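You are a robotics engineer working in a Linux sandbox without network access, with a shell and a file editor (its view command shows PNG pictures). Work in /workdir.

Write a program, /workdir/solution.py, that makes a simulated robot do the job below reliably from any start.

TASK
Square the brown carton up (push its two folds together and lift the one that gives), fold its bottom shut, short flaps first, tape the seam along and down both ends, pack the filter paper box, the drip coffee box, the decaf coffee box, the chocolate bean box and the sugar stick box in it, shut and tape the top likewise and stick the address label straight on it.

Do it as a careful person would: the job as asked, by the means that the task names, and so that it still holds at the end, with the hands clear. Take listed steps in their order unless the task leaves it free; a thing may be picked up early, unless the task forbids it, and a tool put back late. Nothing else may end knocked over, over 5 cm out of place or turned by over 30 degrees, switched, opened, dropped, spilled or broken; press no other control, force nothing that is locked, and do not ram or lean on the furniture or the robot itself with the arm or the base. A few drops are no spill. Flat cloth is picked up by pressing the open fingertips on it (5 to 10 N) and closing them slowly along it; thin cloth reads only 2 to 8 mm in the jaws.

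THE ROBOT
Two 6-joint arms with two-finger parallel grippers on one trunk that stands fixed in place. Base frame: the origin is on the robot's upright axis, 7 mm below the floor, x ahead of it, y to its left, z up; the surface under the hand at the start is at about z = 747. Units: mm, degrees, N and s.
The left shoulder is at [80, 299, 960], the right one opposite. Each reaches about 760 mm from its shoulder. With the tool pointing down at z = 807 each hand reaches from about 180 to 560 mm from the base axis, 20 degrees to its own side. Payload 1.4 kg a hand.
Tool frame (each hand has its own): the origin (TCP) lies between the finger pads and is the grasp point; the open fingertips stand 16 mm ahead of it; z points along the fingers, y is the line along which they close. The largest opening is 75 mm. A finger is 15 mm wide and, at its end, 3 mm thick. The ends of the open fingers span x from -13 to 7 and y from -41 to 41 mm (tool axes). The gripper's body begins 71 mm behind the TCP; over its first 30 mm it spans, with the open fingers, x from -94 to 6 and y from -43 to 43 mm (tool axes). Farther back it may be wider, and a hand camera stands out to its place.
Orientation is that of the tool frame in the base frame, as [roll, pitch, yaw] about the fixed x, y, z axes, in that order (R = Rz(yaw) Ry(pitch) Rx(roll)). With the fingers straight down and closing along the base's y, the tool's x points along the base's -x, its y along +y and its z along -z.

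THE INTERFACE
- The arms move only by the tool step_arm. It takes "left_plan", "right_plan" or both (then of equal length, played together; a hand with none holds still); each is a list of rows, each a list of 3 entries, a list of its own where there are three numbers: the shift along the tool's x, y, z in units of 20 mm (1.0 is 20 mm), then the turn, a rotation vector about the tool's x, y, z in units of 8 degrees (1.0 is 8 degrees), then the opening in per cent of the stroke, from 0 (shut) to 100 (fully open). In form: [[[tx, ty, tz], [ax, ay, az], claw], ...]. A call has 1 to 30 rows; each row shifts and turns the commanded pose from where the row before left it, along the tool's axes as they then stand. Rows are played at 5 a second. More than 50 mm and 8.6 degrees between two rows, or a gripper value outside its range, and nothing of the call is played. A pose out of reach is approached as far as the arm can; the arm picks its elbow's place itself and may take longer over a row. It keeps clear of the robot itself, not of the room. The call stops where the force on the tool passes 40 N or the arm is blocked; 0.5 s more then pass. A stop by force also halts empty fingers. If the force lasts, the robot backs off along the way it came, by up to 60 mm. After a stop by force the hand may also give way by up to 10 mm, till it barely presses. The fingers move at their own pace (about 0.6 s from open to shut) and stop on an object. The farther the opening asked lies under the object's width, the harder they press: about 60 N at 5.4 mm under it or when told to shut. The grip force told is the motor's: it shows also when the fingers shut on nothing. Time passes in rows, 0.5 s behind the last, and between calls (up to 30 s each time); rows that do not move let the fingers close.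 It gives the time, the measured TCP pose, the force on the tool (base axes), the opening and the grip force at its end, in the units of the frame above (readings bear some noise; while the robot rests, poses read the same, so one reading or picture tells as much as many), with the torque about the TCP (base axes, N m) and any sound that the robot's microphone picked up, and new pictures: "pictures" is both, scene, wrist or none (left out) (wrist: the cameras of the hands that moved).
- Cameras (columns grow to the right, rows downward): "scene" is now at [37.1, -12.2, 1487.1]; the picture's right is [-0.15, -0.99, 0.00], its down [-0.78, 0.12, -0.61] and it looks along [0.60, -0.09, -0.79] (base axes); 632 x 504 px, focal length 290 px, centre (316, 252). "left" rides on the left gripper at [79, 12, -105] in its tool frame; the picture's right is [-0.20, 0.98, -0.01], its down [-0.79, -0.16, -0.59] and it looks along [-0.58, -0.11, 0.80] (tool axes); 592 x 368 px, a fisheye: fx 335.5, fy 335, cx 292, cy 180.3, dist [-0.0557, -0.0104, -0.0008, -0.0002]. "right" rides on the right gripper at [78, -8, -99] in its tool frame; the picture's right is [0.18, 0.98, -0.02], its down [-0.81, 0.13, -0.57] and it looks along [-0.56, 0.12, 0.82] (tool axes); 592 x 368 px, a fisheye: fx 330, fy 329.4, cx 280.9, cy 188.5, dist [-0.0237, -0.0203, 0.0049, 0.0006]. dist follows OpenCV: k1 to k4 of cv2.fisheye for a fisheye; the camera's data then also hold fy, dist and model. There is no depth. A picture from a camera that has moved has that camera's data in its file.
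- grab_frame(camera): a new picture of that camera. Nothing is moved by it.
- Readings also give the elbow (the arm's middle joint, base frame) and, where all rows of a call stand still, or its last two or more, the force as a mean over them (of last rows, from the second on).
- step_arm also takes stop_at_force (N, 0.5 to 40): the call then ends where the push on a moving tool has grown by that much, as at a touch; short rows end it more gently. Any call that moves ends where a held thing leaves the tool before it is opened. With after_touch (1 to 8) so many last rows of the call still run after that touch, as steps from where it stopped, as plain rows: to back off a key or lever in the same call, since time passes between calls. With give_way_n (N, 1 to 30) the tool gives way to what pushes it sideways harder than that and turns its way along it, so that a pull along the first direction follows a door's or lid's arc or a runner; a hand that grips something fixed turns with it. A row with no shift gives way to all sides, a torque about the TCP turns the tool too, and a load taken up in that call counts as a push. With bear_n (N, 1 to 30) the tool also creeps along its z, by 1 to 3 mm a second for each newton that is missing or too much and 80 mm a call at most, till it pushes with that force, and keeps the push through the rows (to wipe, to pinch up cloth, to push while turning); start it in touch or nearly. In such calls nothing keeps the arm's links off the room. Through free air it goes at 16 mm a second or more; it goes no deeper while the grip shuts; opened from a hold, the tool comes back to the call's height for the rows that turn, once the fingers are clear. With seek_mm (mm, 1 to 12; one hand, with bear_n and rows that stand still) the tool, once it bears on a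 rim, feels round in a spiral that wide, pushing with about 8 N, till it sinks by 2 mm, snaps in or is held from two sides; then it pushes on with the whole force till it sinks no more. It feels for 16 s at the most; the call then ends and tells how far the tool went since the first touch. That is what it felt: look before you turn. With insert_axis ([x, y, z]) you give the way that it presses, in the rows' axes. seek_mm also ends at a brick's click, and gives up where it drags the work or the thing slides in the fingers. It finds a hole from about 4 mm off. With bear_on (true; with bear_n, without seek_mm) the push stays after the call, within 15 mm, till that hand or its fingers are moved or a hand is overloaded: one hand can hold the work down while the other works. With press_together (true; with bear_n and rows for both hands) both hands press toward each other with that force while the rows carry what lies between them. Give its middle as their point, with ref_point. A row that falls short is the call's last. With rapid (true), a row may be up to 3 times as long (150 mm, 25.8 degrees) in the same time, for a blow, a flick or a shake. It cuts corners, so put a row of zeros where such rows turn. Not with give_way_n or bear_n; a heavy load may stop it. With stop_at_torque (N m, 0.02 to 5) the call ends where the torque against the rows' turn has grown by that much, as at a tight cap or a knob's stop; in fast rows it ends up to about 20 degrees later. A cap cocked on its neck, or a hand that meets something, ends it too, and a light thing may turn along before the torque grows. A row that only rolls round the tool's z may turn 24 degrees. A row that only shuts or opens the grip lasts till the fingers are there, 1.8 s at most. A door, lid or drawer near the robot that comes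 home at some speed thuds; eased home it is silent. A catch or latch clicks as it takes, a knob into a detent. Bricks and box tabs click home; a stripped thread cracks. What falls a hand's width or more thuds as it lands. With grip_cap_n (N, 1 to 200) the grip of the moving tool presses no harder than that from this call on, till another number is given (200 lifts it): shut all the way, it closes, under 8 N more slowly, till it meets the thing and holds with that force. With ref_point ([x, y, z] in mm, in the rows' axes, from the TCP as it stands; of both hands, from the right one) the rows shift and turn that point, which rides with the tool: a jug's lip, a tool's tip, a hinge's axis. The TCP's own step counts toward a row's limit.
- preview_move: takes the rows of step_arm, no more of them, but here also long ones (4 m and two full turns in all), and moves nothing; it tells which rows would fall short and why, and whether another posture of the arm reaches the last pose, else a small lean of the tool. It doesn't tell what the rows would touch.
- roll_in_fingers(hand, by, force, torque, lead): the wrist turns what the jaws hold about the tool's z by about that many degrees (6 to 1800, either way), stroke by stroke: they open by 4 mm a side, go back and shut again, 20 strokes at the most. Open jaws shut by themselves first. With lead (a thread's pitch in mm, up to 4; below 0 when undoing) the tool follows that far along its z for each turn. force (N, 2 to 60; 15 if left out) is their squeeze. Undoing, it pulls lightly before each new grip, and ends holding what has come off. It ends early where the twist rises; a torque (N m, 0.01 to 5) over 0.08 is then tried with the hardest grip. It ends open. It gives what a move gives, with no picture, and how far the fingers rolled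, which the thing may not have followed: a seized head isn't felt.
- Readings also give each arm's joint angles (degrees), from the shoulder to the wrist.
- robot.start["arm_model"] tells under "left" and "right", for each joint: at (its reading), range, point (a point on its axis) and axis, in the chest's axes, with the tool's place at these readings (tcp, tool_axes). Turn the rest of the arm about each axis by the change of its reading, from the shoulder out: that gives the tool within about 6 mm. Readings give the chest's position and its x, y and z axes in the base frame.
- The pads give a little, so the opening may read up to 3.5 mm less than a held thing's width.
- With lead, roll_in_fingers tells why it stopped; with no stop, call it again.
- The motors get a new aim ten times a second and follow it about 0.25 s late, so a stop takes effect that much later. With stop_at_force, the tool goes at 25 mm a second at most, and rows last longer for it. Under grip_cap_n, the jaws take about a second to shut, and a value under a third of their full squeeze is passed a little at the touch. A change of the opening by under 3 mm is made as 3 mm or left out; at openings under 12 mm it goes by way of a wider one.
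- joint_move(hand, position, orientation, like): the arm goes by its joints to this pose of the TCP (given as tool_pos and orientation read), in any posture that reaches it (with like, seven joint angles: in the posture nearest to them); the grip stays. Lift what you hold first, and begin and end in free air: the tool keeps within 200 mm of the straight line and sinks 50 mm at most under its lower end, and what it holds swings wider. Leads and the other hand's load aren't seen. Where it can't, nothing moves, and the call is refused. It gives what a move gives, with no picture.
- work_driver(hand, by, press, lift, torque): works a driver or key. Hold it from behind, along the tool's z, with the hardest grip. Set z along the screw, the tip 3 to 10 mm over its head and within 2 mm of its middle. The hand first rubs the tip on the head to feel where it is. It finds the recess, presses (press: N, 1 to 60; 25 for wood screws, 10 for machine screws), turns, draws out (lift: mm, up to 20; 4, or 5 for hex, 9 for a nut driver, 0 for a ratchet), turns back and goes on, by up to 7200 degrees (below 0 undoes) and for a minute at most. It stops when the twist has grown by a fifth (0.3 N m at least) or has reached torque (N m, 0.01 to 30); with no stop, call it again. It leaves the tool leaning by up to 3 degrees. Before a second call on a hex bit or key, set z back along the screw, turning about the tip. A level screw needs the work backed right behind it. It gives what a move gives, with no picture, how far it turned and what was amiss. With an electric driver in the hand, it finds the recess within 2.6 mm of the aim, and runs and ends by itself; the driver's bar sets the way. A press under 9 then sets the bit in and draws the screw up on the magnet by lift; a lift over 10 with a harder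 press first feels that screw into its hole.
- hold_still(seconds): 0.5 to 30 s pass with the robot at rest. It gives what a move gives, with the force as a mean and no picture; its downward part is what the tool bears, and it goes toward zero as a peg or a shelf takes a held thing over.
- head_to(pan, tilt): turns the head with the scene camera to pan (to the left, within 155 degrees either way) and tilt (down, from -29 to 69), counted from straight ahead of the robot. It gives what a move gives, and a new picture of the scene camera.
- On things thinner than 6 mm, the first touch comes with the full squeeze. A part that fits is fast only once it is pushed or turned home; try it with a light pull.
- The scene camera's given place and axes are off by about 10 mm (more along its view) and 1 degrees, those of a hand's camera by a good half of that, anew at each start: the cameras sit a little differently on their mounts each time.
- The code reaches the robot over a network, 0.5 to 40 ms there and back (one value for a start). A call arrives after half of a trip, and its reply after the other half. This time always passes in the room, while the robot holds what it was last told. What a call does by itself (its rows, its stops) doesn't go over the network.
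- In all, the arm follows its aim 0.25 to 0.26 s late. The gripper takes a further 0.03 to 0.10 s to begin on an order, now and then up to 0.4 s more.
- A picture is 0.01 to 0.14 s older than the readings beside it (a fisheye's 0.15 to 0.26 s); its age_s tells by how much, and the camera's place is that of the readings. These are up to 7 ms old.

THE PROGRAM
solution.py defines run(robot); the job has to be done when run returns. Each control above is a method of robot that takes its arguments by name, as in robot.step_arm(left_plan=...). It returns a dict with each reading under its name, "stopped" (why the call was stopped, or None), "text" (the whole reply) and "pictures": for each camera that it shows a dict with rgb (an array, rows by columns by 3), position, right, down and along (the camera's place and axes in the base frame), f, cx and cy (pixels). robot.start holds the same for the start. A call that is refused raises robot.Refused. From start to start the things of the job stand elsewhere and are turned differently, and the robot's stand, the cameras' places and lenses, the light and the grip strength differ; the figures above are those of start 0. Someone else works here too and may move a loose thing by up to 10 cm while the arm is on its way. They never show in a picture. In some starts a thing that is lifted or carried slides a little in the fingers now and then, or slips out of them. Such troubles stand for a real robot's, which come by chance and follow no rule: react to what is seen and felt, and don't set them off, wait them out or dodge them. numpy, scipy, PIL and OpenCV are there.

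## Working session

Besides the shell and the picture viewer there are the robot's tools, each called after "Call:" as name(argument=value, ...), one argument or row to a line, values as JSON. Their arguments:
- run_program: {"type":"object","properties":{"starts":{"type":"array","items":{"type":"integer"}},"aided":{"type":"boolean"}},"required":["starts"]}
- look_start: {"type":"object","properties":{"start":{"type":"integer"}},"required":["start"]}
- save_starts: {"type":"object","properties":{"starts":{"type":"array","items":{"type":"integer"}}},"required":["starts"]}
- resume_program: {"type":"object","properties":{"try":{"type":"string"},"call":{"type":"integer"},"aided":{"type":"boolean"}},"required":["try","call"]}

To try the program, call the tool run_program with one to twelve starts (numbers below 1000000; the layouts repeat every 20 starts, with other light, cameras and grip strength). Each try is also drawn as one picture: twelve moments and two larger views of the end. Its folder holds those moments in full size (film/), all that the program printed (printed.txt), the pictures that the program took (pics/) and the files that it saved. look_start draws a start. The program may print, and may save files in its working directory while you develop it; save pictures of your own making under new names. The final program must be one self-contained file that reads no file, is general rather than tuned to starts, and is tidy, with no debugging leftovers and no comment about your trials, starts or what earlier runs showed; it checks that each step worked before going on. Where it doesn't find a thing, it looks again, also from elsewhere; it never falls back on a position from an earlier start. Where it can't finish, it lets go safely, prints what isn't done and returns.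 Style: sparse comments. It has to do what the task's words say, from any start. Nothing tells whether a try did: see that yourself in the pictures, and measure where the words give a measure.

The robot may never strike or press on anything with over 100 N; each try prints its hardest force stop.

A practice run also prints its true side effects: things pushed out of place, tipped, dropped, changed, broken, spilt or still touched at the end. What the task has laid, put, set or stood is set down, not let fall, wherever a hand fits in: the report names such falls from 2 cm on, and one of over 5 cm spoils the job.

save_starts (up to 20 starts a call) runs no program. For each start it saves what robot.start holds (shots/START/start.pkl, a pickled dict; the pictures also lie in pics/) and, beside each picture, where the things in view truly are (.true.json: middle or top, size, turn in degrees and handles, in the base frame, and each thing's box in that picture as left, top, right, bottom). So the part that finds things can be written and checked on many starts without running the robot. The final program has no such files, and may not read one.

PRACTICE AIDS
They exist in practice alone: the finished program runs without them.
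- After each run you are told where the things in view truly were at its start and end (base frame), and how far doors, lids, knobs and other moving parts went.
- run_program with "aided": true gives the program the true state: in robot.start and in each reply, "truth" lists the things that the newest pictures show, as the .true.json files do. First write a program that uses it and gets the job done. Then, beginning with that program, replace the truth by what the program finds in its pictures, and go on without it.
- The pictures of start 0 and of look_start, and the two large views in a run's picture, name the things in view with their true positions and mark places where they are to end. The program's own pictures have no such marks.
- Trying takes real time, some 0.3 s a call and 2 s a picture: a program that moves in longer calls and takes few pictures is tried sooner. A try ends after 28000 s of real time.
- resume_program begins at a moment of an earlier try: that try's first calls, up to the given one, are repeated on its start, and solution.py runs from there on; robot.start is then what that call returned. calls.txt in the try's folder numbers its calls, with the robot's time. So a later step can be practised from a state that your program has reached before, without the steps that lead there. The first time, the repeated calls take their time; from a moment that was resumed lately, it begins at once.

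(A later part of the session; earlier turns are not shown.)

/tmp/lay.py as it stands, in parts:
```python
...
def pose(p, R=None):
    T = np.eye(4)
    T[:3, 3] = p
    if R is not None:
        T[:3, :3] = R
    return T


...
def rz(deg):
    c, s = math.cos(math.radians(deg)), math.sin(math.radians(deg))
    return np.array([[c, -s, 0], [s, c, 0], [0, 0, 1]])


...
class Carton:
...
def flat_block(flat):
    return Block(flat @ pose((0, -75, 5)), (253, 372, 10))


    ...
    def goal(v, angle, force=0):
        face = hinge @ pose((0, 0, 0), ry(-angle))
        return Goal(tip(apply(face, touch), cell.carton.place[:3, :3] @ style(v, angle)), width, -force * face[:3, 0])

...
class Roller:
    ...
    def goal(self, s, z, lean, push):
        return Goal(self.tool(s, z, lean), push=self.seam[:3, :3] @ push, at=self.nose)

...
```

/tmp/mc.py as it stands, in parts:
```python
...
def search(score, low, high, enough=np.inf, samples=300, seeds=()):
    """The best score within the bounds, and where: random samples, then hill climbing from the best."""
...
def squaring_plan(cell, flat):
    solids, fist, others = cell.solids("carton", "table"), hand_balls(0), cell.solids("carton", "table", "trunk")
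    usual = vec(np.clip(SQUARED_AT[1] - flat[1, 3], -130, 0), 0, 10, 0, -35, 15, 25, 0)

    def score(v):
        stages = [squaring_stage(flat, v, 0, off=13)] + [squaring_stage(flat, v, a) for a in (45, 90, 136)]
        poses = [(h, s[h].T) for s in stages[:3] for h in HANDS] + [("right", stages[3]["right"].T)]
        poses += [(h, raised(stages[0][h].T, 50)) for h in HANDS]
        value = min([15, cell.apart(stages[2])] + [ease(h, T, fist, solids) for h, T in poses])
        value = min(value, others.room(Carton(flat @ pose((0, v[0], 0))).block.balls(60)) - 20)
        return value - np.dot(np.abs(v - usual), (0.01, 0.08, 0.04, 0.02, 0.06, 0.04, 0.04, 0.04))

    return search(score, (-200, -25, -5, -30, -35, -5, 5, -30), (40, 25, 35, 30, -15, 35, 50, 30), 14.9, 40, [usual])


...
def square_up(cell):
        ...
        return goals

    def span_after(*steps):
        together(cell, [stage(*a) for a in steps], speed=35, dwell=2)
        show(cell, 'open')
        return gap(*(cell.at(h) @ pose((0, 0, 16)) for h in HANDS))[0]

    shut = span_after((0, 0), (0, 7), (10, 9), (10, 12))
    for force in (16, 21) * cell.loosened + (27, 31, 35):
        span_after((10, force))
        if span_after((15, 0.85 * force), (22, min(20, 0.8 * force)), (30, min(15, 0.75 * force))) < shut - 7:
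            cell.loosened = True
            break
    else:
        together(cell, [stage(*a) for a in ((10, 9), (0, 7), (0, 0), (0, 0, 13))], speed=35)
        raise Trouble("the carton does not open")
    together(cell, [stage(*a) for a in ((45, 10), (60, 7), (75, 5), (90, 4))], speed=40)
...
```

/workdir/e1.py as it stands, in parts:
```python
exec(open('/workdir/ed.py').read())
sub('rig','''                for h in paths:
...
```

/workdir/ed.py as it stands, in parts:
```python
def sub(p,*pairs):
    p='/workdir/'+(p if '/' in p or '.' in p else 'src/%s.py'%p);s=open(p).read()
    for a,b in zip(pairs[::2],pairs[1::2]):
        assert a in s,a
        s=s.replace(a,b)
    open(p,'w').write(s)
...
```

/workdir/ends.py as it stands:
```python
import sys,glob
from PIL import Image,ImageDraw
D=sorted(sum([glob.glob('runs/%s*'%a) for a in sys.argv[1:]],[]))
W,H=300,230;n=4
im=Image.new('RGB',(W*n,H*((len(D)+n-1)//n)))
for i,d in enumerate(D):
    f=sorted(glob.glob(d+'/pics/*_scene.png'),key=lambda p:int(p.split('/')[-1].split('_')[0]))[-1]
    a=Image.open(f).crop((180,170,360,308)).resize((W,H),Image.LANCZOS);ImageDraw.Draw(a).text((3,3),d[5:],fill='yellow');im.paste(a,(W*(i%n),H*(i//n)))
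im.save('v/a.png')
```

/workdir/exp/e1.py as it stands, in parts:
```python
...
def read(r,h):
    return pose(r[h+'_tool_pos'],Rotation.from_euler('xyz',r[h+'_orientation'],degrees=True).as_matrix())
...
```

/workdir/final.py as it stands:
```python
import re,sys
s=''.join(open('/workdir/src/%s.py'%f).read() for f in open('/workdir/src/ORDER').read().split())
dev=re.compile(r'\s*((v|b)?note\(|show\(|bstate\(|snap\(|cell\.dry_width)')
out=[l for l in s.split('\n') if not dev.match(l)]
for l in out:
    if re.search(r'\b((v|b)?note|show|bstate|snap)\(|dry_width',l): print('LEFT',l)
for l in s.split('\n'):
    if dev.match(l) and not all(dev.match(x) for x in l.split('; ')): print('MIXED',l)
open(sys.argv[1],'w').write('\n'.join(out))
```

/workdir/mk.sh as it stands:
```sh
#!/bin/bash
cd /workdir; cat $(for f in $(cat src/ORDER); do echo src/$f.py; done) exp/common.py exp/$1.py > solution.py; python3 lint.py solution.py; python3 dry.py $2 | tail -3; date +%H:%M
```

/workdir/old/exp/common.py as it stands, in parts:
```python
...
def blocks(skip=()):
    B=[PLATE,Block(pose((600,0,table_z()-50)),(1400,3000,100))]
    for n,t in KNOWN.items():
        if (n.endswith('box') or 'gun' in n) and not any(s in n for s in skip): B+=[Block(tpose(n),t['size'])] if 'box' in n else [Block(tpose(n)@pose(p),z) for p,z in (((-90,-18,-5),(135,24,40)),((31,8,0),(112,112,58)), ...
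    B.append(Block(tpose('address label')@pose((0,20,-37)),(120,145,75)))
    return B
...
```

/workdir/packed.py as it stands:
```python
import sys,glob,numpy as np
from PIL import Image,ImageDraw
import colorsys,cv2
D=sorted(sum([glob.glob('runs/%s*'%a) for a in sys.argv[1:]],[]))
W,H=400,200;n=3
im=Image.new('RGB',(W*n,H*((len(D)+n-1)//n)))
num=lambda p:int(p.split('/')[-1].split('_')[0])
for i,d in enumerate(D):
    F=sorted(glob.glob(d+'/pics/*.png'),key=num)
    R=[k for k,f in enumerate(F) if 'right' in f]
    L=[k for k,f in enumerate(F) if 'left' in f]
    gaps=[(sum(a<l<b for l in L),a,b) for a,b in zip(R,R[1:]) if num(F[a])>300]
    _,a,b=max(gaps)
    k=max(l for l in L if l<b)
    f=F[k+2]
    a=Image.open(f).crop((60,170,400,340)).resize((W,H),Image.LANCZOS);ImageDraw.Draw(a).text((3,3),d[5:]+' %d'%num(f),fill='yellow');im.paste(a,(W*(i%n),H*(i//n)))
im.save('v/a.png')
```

Call:
resume_program(
  try="123_start924",
  call=140,
  aided=true,
)

```text
start 924: the program ran to its end; ended at 248 s after 16 calls; force stops 0; side effects: mo carton is still touched; mo carton back is still touched; picture: runs/126_start924/film.png
truly, at the start (base frame, mm): brown carton middle [342.0, 140.0, 744.0], turned -76.0 degrees; filter paper box middle [582.0, 485.0, 757.0], turned -145.0 degrees; brown carton inside top [298.0, 130.0, 821.0], turned -76.0 degrees; drip coffee box middle [590.0, 333.0, 763.0], turned 47.0 degrees; decaf coffee box middle [332.0, 370.0, 763.0], turned 13.0 degrees; chocolate bean box middle [457.0, 396.0, 760.0], turned -18.0 degrees; sugar stick box middle [462.0, 328.0, 758.0], turned 176.0 degrees; address label middle [307.0, -377.0, 818.0], turned -80.0 degrees; brown carton back bottom flap middle [291.0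, -27.0, 754.0], turned to 0.0 degrees (shut 90.0, open 0.0); brown carton back wall middle [378.0, -5.0, 754.0], turned to 178.0 degrees (shut 90.0, open 0.0); brown carton front bottom flap middle [255.0, 119.0, 744.0], turned to 0.0 degrees (shut 90.0, open 0.0); brown carton left bottom flap middle [251.0, 154.0, 751.0], turned to 0.0 degrees (shut 90.0, open 0.0); brown carton left wall middle [333.0, 174.0, 751.0], turned to 2.0 degrees (shut 90.0, open 0.0); brown carton back top flap middle [464.0, 16.0, 754.0], turned to 0.0 degrees (shut 90.0, open 0.0); brown carton front top flap middle [428.0, 162.0, 744.0], turned to 0.0 degrees (shut 90.0, open 0.0); brown carton left top flap middle [416.0, 195.0, 751.0], turned to 0.0 degrees (shut 90.0, open 0.0)
truly, at the end (base frame, mm): brown carton middle [395.0, 180.0, 745.0], turned -79.0 degrees; filter paper box middle [582.0, 485.0, 757.0], turned -145.0 degrees; drip coffee box middle [344.0, 434.0, 763.0], turned 109.0 degrees; decaf coffee box middle [455.0, 482.0, 763.0], turned -6.0 degrees; chocolate bean box middle [457.0, 396.0, 760.0], turned -18.0 degrees; sugar stick box middle [528.0, 560.0, 758.0], turned -177.0 degrees; brown carton left wall middle [387.0, 216.0, 763.0], turned to 11.3 degrees (shut 90.0, open 0.0); brown carton back wall middle [423.0, 36.0, 778.0], turned to 168.7 degrees (shut 90.0, open 0.0); brown carton right bottom flap middle [347.0, -17.0, 759.0], turned to -0.0 degrees (shut 90.0, open 0.0); brown carton left bottom flap middle [304.0, 200.0, 763.0], turned to -0.0 degrees (shut 90.0, open 0.0); brown carton left top flap middle [471.0, 233.0, 763.0], turned to -0.0 degrees (shut 90.0, open 0.0); red tape gun middle [467.0, -201.0, 772.0], turned -11.0 degrees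; brown carton back bottom flap middle [336.0, 18.0, 778.0], turned to -0.0 degrees (shut 90.0, open 0.0); brown carton front bottom flap middle [307.0, 163.0, 745.0], turned to 0.0 degrees (shut 90.0, open 0.0); brown carton back top flap middle [511.0, 53.0, 778.0], turned to -0.0 degrees (shut 90.0, open 0.0); brown carton front top flap middle [482.0, 198.0, 745.0], turned to 0.0 degrees (shut 90.0, open 0.0)
truly, parts that move: brown carton back bottom flap turns from 90 (shut) to 0 (open) degrees: 0 at the start, 0 to 0 on the way, -0 at the end; brown carton back wall turns from 90 (shut) to 0 (open) degrees: 178 at the start, 168.7 to 178 on the way, 168.7 at the end; brown carton front bottom flap turns from 90 (shut) to 0 (open) degrees: 0 at the start, 0 to 0 on the way, 0 at the end; brown carton left bottom flap turns from 90 (shut) to 0 (open) degrees: 0 at the start, 0 to 0 on the way, -0 at the end; brown carton left wall turns from 90 (shut) to 0 (open) degrees: 2 at the start, 2 to 11.3 on the way, 11.3 at the end; brown carton back top flap turns from 90 (shut) to 0 (open) degrees: 0 at the start, 0 to 0 on the way, -0 at the end; brown carton front top flap turns from 90 (shut) to 0 (open) degrees: 0 at the start, 0 to 0 on the way, 0 at the end; brown carton left top flap turns from 90 (shut) to 0 (open) degrees: 0 at the start, 0 to 0 on the way, -0 at the end
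```

```bash
cd /workdir && d=$(ls -d runs/1* | tail -1); cut -c1-200 $d/log.txt
```

```text
24 3 0 3 {'left': np.float64(0.07599757818138642), 'right': np.float64(0.898408261197801)}
open15 t=242 l[367 290 759] e[-2 2 1] F[-3 17 6] o0 r[441 -71 784] e[0 9 -3] F[3 -14 -1] o0  C[395 180 751] y-79 t3 bw=178 
open18 t=243 l[367 290 760] e[-2 2 1] F[-4 18 7] o0 r[441 -70 785] e[0 11 -2] F[4 -16 0] o0  C[395 180 752] y-79 t4 bw=178 
open21 t=244 l[368 289 760] e[-2 1 1] F[-5 21 6] o0 r[440 -69 785] e[-1 12 -1] F[4 -19 1] o0  C[395 180 752] y-79 t4 bw=178 
open24 t=245 l[368 288 760] e[-2 0 1] F[-4 24 4] o0 r[440 -67 786] e[-2 14 -1] F[4 -20 3] o0  C[395 180 745] y-79 t0 bw=169 
```

```bash
cd /workdir && python3 - <<'EOF'
exec(open('/workdir/ed.py').read())
sub('fold','(-200, -25, -5, -30, -35, -5, 5, -30), (40, 25, 35, 30, -15, 35, 50, 30)','(-200, -25, -5, -5, -35, -5, 5, -30), (40, 25, 20, 5, -15, 35, 50, 30)')
sub('fold','(27, 31, 35)','(27, 30, 33)')
EOF
cat mc.sh lay.sh; cat exp/mc.py; python3 - <<'EOF'
import glob,re
import numpy as np
V=[]
for f in sorted(glob.glob('/workdir/runs/*/log.txt')):
    if int(f.split('/')[-2][:3])<76: continue
    for l in open(f):
        if l.startswith('square '): V.append([float(l.split()[1])]+[float(x) for x in re.search(r'\[(.*)\]',l).group(1).split()])
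V=np.array(V);print(np.percentile(V,[0,2,10,50,90,98,100],axis=0).round())
EOF
./mk.sh xsq2; ls; grep -n "log.txt\|chdir" dry.py
```

```text
#!/bin/bash
cd /workdir; cat $(for f in $(cat src/ORDER); do echo src/$f.py; done) exp/common.py exp/mc.py > /tmp/mc.py
echo $@ | tr ' ' '\n' | OMP_NUM_THREADS=1 OPENBLAS_NUM_THREADS=1 SOL=/tmp/mc.py xargs -P2 -I{} sh -c 'python3 dry.py {} > /tmp/dryout{}.txt 2>&1'
#!/bin/bash
cd /workdir; cat $(for f in $(cat src/ORDER); do echo src/$f.py; done) exp/common.py exp/lay.py > /tmp/lay.py
echo $@ | tr ' ' '\n' | OMP_NUM_THREADS=1 OPENBLAS_NUM_THREADS=1 SOL=/tmp/lay.py xargs -P2 -I{} sh -c 'python3 dry.py {} > /tmp/dryout{}.txt 2>&1'
def shuffle(R):
    old=[R.blocks.pop(n)[0].T[:2,3] for n in BOXES]
    for _ in range(3000):
        for n in BOXES: R.blocks.pop(n,None)
        for n,i in zip(BOXES,DICE.permutation(5)):
            b=lying(R,(*(old[i]+DICE.uniform(-25,25,2)),DICE.uniform(-90,90)),BOXES[n])
            if np.linalg.norm(b.T[:2,3]-(80,299))>690 and b.T[1,3]>0 or R.solids('table').room(b.balls(15))<6 or R.inland(b.balls()).min()<5: break
            R.blocks[n]=[b]
        else: break
    note('boxes',[(R.blocks[n][0].T[:2,3].round(),round(heading(R.blocks[n][0].T))) for n in BOXES])
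_shift=shift_box
def shift_box(R,n,z):
    ok=_shift(R,n,z)
    if ok: b=R.blocks[n][0];b.T=b.T@pose((*DICE.normal(0,3,2),0),rz(DICE.normal(0,1.5)))
    return ok
def stand(R):
    if R.carton is None: set_carton(R,Carton(spot(R,*BENCH),3))
    EVENTS[0]=min(EVENTS[0],3);see_carton(R);clear_boxes(R,working_zone(R))
def run(robot):
    R=Cell(robot);cached_ready(R);shuffle(R)
    STEPS[:]=[STEPS[0],STEPS[1],('stand',stand),STEPS[7]]
    try: run_steps(R,1)
    except Exception: note('CRASH',traceback.format_exc()[-900:])
[[  13. -143.    0.    9.  -23.  -35.   14.   25.   -1.]
 [  13. -137.    0.    9.   -9.  -35.   14.   28.    0.]
 [  14. -120.    0.   10.   -1.  -35.   15.   33.   -0.]
 [  14.  -52.    0.   10.    0.  -35.   15.   39.   -0.]
 [  14.  -18.    0.   12.    1.  -30.   15.   43.    0.]
 [  14.   27.    0.   14.    1.  -23.   16.   48.    1.]
 [  14.   36.    0.   18.    9.  -21.   20.   50.    1.]]
STEP 3 END call 159
STEP 3 END call 159
dry ok
11:05
L
__pycache__
an1.py
an10.py
an11.py
an12.py
an13.py
an14.py
an2.py
an3.py
an4.py
an5.py
an6.py
an7.py
an8.py
an9.py
ba.py
ba2.py
ba3.py
cal
ck
crop.py
cst.py
dbg.py
dbg2.py
dev.py
dry.py
dryall.sh
dsum
e1.py
ed.py
ends.py
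evb.py
evc.py
evf.py
evf2.py
evg.py
evh.py
evp.py
evs.py
evt.py
evw.py
exp
final.py
gd.sh
gv.py
lay.py
lay.sh
lf
lg
lint.py
mc.sh
mk.sh
mkb.py
mkg.py
mkseen.py
mont.py
mv.py
old
packed.py
pics
pv.py
recal.py
replay.py
res.sh
rpall.py
runs
sfm.py
shots
solution.py
src
stands.py
start0
t.py
t1.py
t2.py
t3.py
tl
tsee.py
tst.py
v
vw.py
wb.py
4:os.makedirs(f'/tmp/dry_start{n}',exist_ok=True);os.chdir(f'/tmp/dry_start{n}');os.environ['DRY']='1'
23:os.system('grep -v -e "t=" -e "^(" log.txt | tail -12 | cut -c1-200; tail -1 log.txt | cut -c1-60')
```

```bash
cd /workdir && diff -r old/src_122 src; grep "^square" /tmp/dry_start*/log.txt | tail -3; cat exp/lay.py; head -8 dry.py; ls -d runs/1* | tail -3
```

```text
diff -r old/src_122/fold.py src/fold.py
15c15,16
<     return {h: Goal(flat @ tip(p, R @ DOWN), 0, f) for h, p, R, f in zip(HANDS, (left, right), leans, (-push * (1, 1, 0), push))}
---
>     bearing = -push * (1, 1, 0) - np.interp(angle, (15, 30), (3, 0)) * UP
>     return {h: Goal(flat @ tip(p, R @ DOWN), 0, f) for h, p, R, f in zip(HANDS, (left, right), leans, (bearing, push))}
30c31
<     return search(score, (-200, -25, -5, -30, -35, -5, 5, -30), (40, 25, 35, 30, -15, 35, 50, 30), 14.9, 40, [usual])
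---
>     return search(score, (-200, -25, -5, -5, -35, -5, 5, -30), (40, 25, 20, 5, -15, 35, 50, 30), 14.9, 40, [usual])
82a84
>     note('floor', floor)
96c98
<     for force in (16, 21) * cell.loosened + (27, 31, 35):
---
>     for force in (16, 21) * cell.loosened + (27, 30, 33):
/tmp/dry_start8/log.txt:square 14 [-76.  -0.  10.  -0. -34.  15.  41.  -0.]
/tmp/dry_start819/log.txt:square 14 [-40.  -0.  10.  -2. -34.  15.  42.   0.]
/tmp/dry_start894/log.txt:square 14 [-66.  -0.  10.  -0. -35.  15.  38.   0.]
_ready=cached_ready
def cached_ready(R):
    _ready(R);U=DICE.uniform;R.table=U(727,756);R.blocks={'trunk':TRUNK,'table':[Block(pose((600,0,R.table-50)),(1400,3000,100))]}
    left,x0=U(495,735),U(-85,85);S=pose((430,0,R.table),rz(U(-7,7)))@pose((x0-430,left,0))
    at=lambda x,y,z,a:S@pose((x,y,z),rz(U(-a,a)))
    R.edges=ConvexHull(np.maximum(apply(S,np.array([(x,y,0) for x in (235,900) for y in (0,-1150)]))[:,:2],(185,-2000))).equations
    def fits(n,g,gap_=8):
        if R.solids('table','trunk').room(np.vstack([b.balls(15) for b in g]))>gap_: R.blocks[n]=g;return True
    while 1:
        R.blocks={k:R.blocks[k] for k in('trunk','table')}
        R.flat=at(430+U(-75,75),-510+U(-20,70),0,26);R.gun_home=at(470+U(-55,55),-845+U(-25,25),29,25);R.label=at(415+U(-85,85),-1020+U(-35,35),75,25)
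        if fits('sheet',[sheet_block(at(712+U(-60,60),-600+U(-120,120),0,12))]) and fits('carton',[flat_block(R.flat)]) and fits('gun',gun_blocks(R.gun_home)) and fits('feeder',feeder_blocks(R.label),15): break
    for n in BOXES:
        while 1:
            b=Block(at(U(270,650),U(-620,-90),BOXES[n][2]/2,90),BOXES[n])
            if np.linalg.norm(b.T[:2,3]-(80,299))<680 and R.inland(b.balls()).min()>5 and fits(n,[b],15): break
    note('LAY',round(R.table),*['%d %d %d |'%(*T[:2,3],heading(T)) for T in (R.flat,R.gun_home,R.label,R.blocks['sheet'][0].T)],round(left),round(x0))
def run(robot):
    R=Cell(robot)
    try: run_steps(R)
    except Exception: note('CRASH',traceback.format_exc()[-900:])
import sys,os,pickle,json,runpy,traceback,numpy as np
from scipy.spatial.transform import Rotation as Ro
n=int(sys.argv[1]) if len(sys.argv)>1 else 0
os.makedirs(f'/tmp/dry_start{n}',exist_ok=True);os.chdir(f'/tmp/dry_start{n}');os.environ['DRY']='1'
class Dry:
    class Refused(Exception): pass
    def __init__(s):
        s.start=pickle.load(open(f'/workdir/shots/{n%20}/start.pkl','rb'));s.start['stopped']=None
runs/124_start924
runs/125_start924
runs/126_start924
```

```bash
cd /workdir && grep "^square" /tmp/dry_start0/log.txt; sed 's/try: run_steps(R)/try: run_steps(R,0,2)/' exp/lay.py > /tmp/l2.py; cat >> /tmp/l2.py <<'EOF'
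_df=drag_flat
def drag_flat(c,goal,*a):
    _df(c,goal,*a);c.flat=goal@pose((*DICE.uniform(-11,11,2),0),rz(DICE.uniform(-3.8,3.8)));c.blocks['carton']=[flat_block(c.flat)]
EOF
cat $(for f in $(cat src/ORDER); do echo src/$f.py; done) exp/common.py /tmp/l2.py > /tmp/lay2.py
time (seq 2100 2147 | OMP_NUM_THREADS=1 OPENBLAS_NUM_THREADS=1 SOL=/tmp/lay2.py timeout 280 xargs -P2 -I{} sh -c 'python3 dry.py {} > /tmp/dryout{}.txt 2>&1'); for i in $(seq 2100 2147); do [ /tmp/dry_start$i/log.txt -nt /tmp/lay2.py ] && grep -h "^square\|TROUBLE\|CRASH\|GAVE" /tmp/dry_start$i/log.txt | cut -c1-110 | sed "s/^/$i /"; done | sort -k3 -n | head -60
```

```text
square 13 [-97.  -8.  20.   1. -33.  15.  37.   0.]
2103 square 7 [-38.   0.   5.  -5. -31.  15.  36.   0.]
2100 square 10 [-32.  25.   6.  -5. -21.  16.  36.  -0.]
2109 square 11 [-54.   0.  12.  -4. -16.  21.  50. -10.]
2107 square 13 [-111.    0.    5.   -5.  -35.   15.   29.    0.]
2110 square 13 [-130.   -0.    9.   -3.  -34.   28.   50.   -0.]
2101 square 14 [-130.    0.   10.    3.  -35.   19.   42.    0.]
2102 square 14 [-108.    0.   10.   -1.  -35.   15.   41.   -0.]
2104 square 14 [-146.   -0.    9.   -0.  -35.   17.   39.    0.]
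2105 square 14 [-33.   0.  10.  -1. -35.  15.  42.   0.]
2106 square 14 [-81.   0.  10.  -1. -34.  15.  39.   0.]
2108 square 14 [-139.    0.   10.   -2.  -35.   15.   26.   -0.]
2111 square 14 [-51.  -0.  10.  -1. -35.  15.  37.  -0.]
2112 square 14 [-74.   0.  10.   3. -35.  15.  32.  -0.]
2113 square 14 [-67.   0.  17.  -2. -35.  15.  42.   0.]
2114 square 14 [-24.  -0.  11.   3. -34.  15.  39.   0.]
2115 square 14 [-138.   -0.   10.    0.  -35.   22.   47.   -0.]
2116 square 14 [-51.   0.  10.  -2. -35.  15.  36.  -0.]
2117 square 14 [-68.  -0.  10.  -2. -35.  15.  41.  -0.]
2118 square 14 [-134.   -0.   10.    4.  -35.   19.   41.    1.]
2119 square 14 [-74.   0.  10.   3. -35.  15.  32.  -0.]
2120 square 14 [-71.   0.  10.   1. -35.  15.  40.   0.]
2121 square 14 [-35.  -0.  10.  -2. -32.  15.  42.  -0.]
2122 square 14 [-19.  -0.  14.  -1. -31.  15.  44.  -0.]
2123 square 14 [-131.    0.   10.   -2.  -34.   16.   40.    0.]
2124 square 14 [-134.    0.    9.    1.  -34.   15.   40.    0.]
2125 square 14 [-23.  -0.  10.   0. -35.  15.  42.  -0.]
2126 square 14 [-11.  -0.  10.   0. -35.  15.  45.  -0.]
2127 square 14 [-72.   0.  10.   1. -35.  15.  40.   0.]
real	4m40.007s
user	8m39.974s
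sys	0m1.439s
```

Call:
resume_program(
  try="123_start924",
  call=140,
  aided=true,
)

```text
start 924: the program ran to its end; ended at 294 s after 37 calls; force stops 0; side effects: none; picture: runs/127_start924/film.png
truly, at the start (base frame, mm): brown carton middle [342.0, 140.0, 744.0], turned -76.0 degrees; filter paper box middle [582.0, 485.0, 757.0], turned -145.0 degrees; brown carton inside top [298.0, 130.0, 821.0], turned -76.0 degrees; drip coffee box middle [590.0, 333.0, 763.0], turned 47.0 degrees; decaf coffee box middle [332.0, 370.0, 763.0], turned 13.0 degrees; chocolate bean box middle [457.0, 396.0, 760.0], turned -18.0 degrees; sugar stick box middle [462.0, 328.0, 758.0], turned 176.0 degrees; address label middle [307.0, -377.0, 818.0], turned -80.0 degrees; brown carton back bottom flap middle [291.0, -27.0, 754.0], turned to 0.0 degrees (shut 90.0, open 0.0); brown carton back wall middle [378.0, -5.0, 754.0], turned to 178.0 degrees (shut 90.0, open 0.0); brown carton front bottom flap middle [255.0, 119.0, 744.0], turned to 0.0 degrees (shut 90.0, open 0.0); brown carton left bottom flap middle [251.0, 154.0, 751.0], turned to 0.0 degrees (shut 90.0, open 0.0); brown carton left wall middle [333.0, 174.0, 751.0], turned to 2.0 degrees (shut 90.0, open 0.0); brown carton back top flap middle [464.0, 16.0, 754.0], turned to 0.0 degrees (shut 90.0, open 0.0); brown carton front top flap middle [428.0, 162.0, 744.0], turned to 0.0 degrees (shut 90.0, open 0.0); brown carton left top flap middle [416.0, 195.0, 751.0], turned to 0.0 degrees (shut 90.0, open 0.0)
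truly, at the end (base frame, mm): brown carton middle [411.0, 89.0, 744.0], turned -80.0 degrees; brown carton inside top [367.0, 81.0, 821.0], turned -80.0 degrees; drip coffee box middle [344.0, 434.0, 763.0], turned 109.0 degrees; decaf coffee box middle [455.0, 482.0, 763.0], turned -6.0 degrees; chocolate bean box middle [457.0, 396.0, 760.0], turned -18.0 degrees; address label middle [307.0, -377.0, 818.0], turned -80.0 degrees; label feeder middle [339.0, -372.0, 780.0], turned -80.0 degrees; brown carton left bottom flap middle [308.0, 187.0, 821.0], turned to -0.0 degrees (shut 90.0, open 0.0); roast sample tin middle [418.0, -685.0, 774.0], turned -89.0 degrees; brown carton left wall middle [391.0, 202.0, 821.0], turned to 92.2 degrees (shut 90.0, open 0.0); brown carton left top flap middle [475.0, 216.0, 821.0], turned to -0.0 degrees (shut 90.0, open 0.0); slate coaster middle [412.0, 759.0, 747.0], turned -38.0 degrees; brown carton back bottom flap middle [322.0, 79.0, 898.0], turned to -0.0 degrees (shut 90.0, open 0.0); brown carton back wall middle [410.0, 95.0, 898.0], turned to 87.8 degrees (shut 90.0, open 0.0)
truly, parts that move: brown carton back bottom flap turns from 90 (shut) to 0 (open) degrees: 0 at the start, 0 to 0 on the way, -0 at the end; brown carton back wall turns from 90 (shut) to 0 (open) degrees: 178 at the start, 45 to 178 on the way, 87.8 at the end; brown carton front bottom flap turns from 90 (shut) to 0 (open) degrees: 0 at the start, 0 to 0.2 on the way, 0.2 at the end; brown carton left bottom flap turns from 90 (shut) to 0 (open) degrees: 0 at the start, 0 to 0 on the way, -0 at the end; brown carton left wall turns from 90 (shut) to 0 (open) degrees: 2 at the start, 2 to 135 on the way, 92.2 at the end; brown carton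 back top flap turns from 90 (shut) to 0 (open) degrees: 0 at the start, 0 to 0 on the way, 0 at the end; brown carton front top flap turns from 90 (shut) to 0 (open) degrees: 0 at the start, 0 to 0.6 on the way, 0.6 at the end; brown carton left top flap turns from 90 (shut) to 0 (open) degrees: 0 at the start, 0 to 0 on the way, -0 at the end
```

```bash
cd /workdir && d=$(ls -d runs/1* | tail -1); cut -c1-200 $d/log.txt; python3 ends.py 122; cp v/a.png v/b.png; python3 packed.py 122
```

```text
STEP 2 square the carton call 140 t 227 11:15 cpu 0
left []
flat [393.7 170.6 744. ] 11.7 table 743.9924001690981 true ([395.0, 176.0, 744.0], -79.0)
square 13 [-105.   -5.   20.    1.  -35.   15.   36.    1.]
floor {'left': np.float64(1.5723089567429724), 'right': np.float64(0.7813347477376738)}
open t=248 l[354 288 759] e[-5 2 1] F[-4 13 3] o0 r[434 -76 784] e[-2 7 -3] F[4 -11 0] o0  C[396 177 751] y-79 t3 bw=178 
  shot 157
open t=250 l[354 285 760] e[-4 -1 2] F[-7 27 5] o0 r[433 -70 784] e[-3 13 -3] F[5 -25 2] o0  C[396 177 745] y-79 t0 bw=170 
open t=252 l[355 287 760] e[-4 1 0] F[-3 14 0] o0 r[436 -52 837] e[3 12 2] F[2 -13 6] o0  C[398 178 745] y-78 t0 bw=148 
over t=277 r[395 69 853] e[-5 3 -7] F[2 1 4] o0  C[411  89 744] y-80 t0 bw=45 
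carton@174 0 [408.  89.] 10 off [-3. 22.] -2 shear -2 [-0. -0.] err [-4.  3.] 0 tilt 0
STEP 3 END call 176Traceback (most recent call last):
  File "/workdir/packed.py", line 13, in <module>
    _,a,b=max(gaps)
          ~~~^^^^^^
ValueError: max() iterable argument is empty
```

View /workdir/v/b.png

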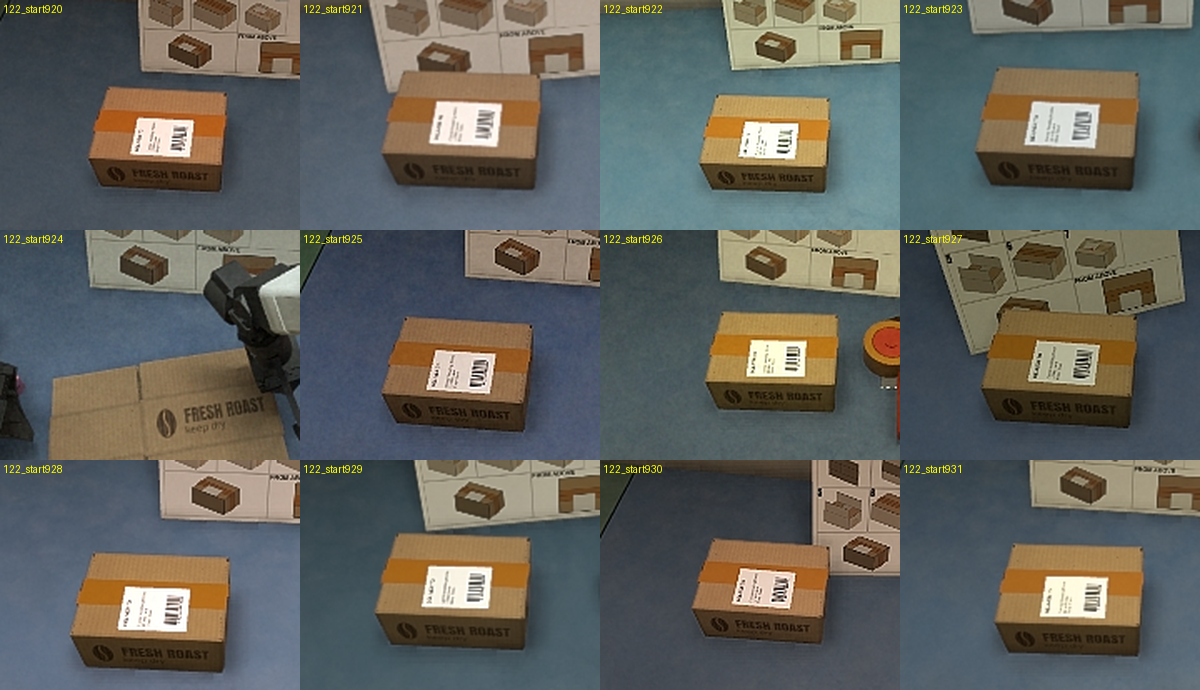

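View /workdir/v/a.png

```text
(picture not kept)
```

```bash
cd /workdir && sed -i 's/^\( *\)_,a,b=max(gaps)/\1if not gaps: continue\n\1_,a,b=max(gaps)/' packed.py && python3 packed.py 122; python3 final.py solution.py; python3 lint.py solution.py all; diff old/solution_122.py solution.py; cp solution.py old/solution_128.py; cp -r src old/src_128
```

```text
unused ['run']
1617c1617,1618
<     return {h: Goal(flat @ tip(p, R @ DOWN), 0, f) for h, p, R, f in zip(HANDS, (left, right), leans, (-push * (1, 1, 0), push))}
---
>     bearing = -push * (1, 1, 0) - np.interp(angle, (15, 30), (3, 0)) * UP
>     return {h: Goal(flat @ tip(p, R @ DOWN), 0, f) for h, p, R, f in zip(HANDS, (left, right), leans, (bearing, push))}
1632c1633
<     return search(score, (-200, -25, -5, -30, -35, -5, 5, -30), (40, 25, 35, 30, -15, 35, 50, 30), 14.9, 40, [usual])
---
>     return search(score, (-200, -25, -5, -5, -35, -5, 5, -30), (40, 25, 20, 5, -15, 35, 50, 30), 14.9, 40, [usual])
1695c1696
<     for force in (16, 21) * cell.loosened + (27, 31, 35):
---
>     for force in (16, 21) * cell.loosened + (27, 30, 33):
```

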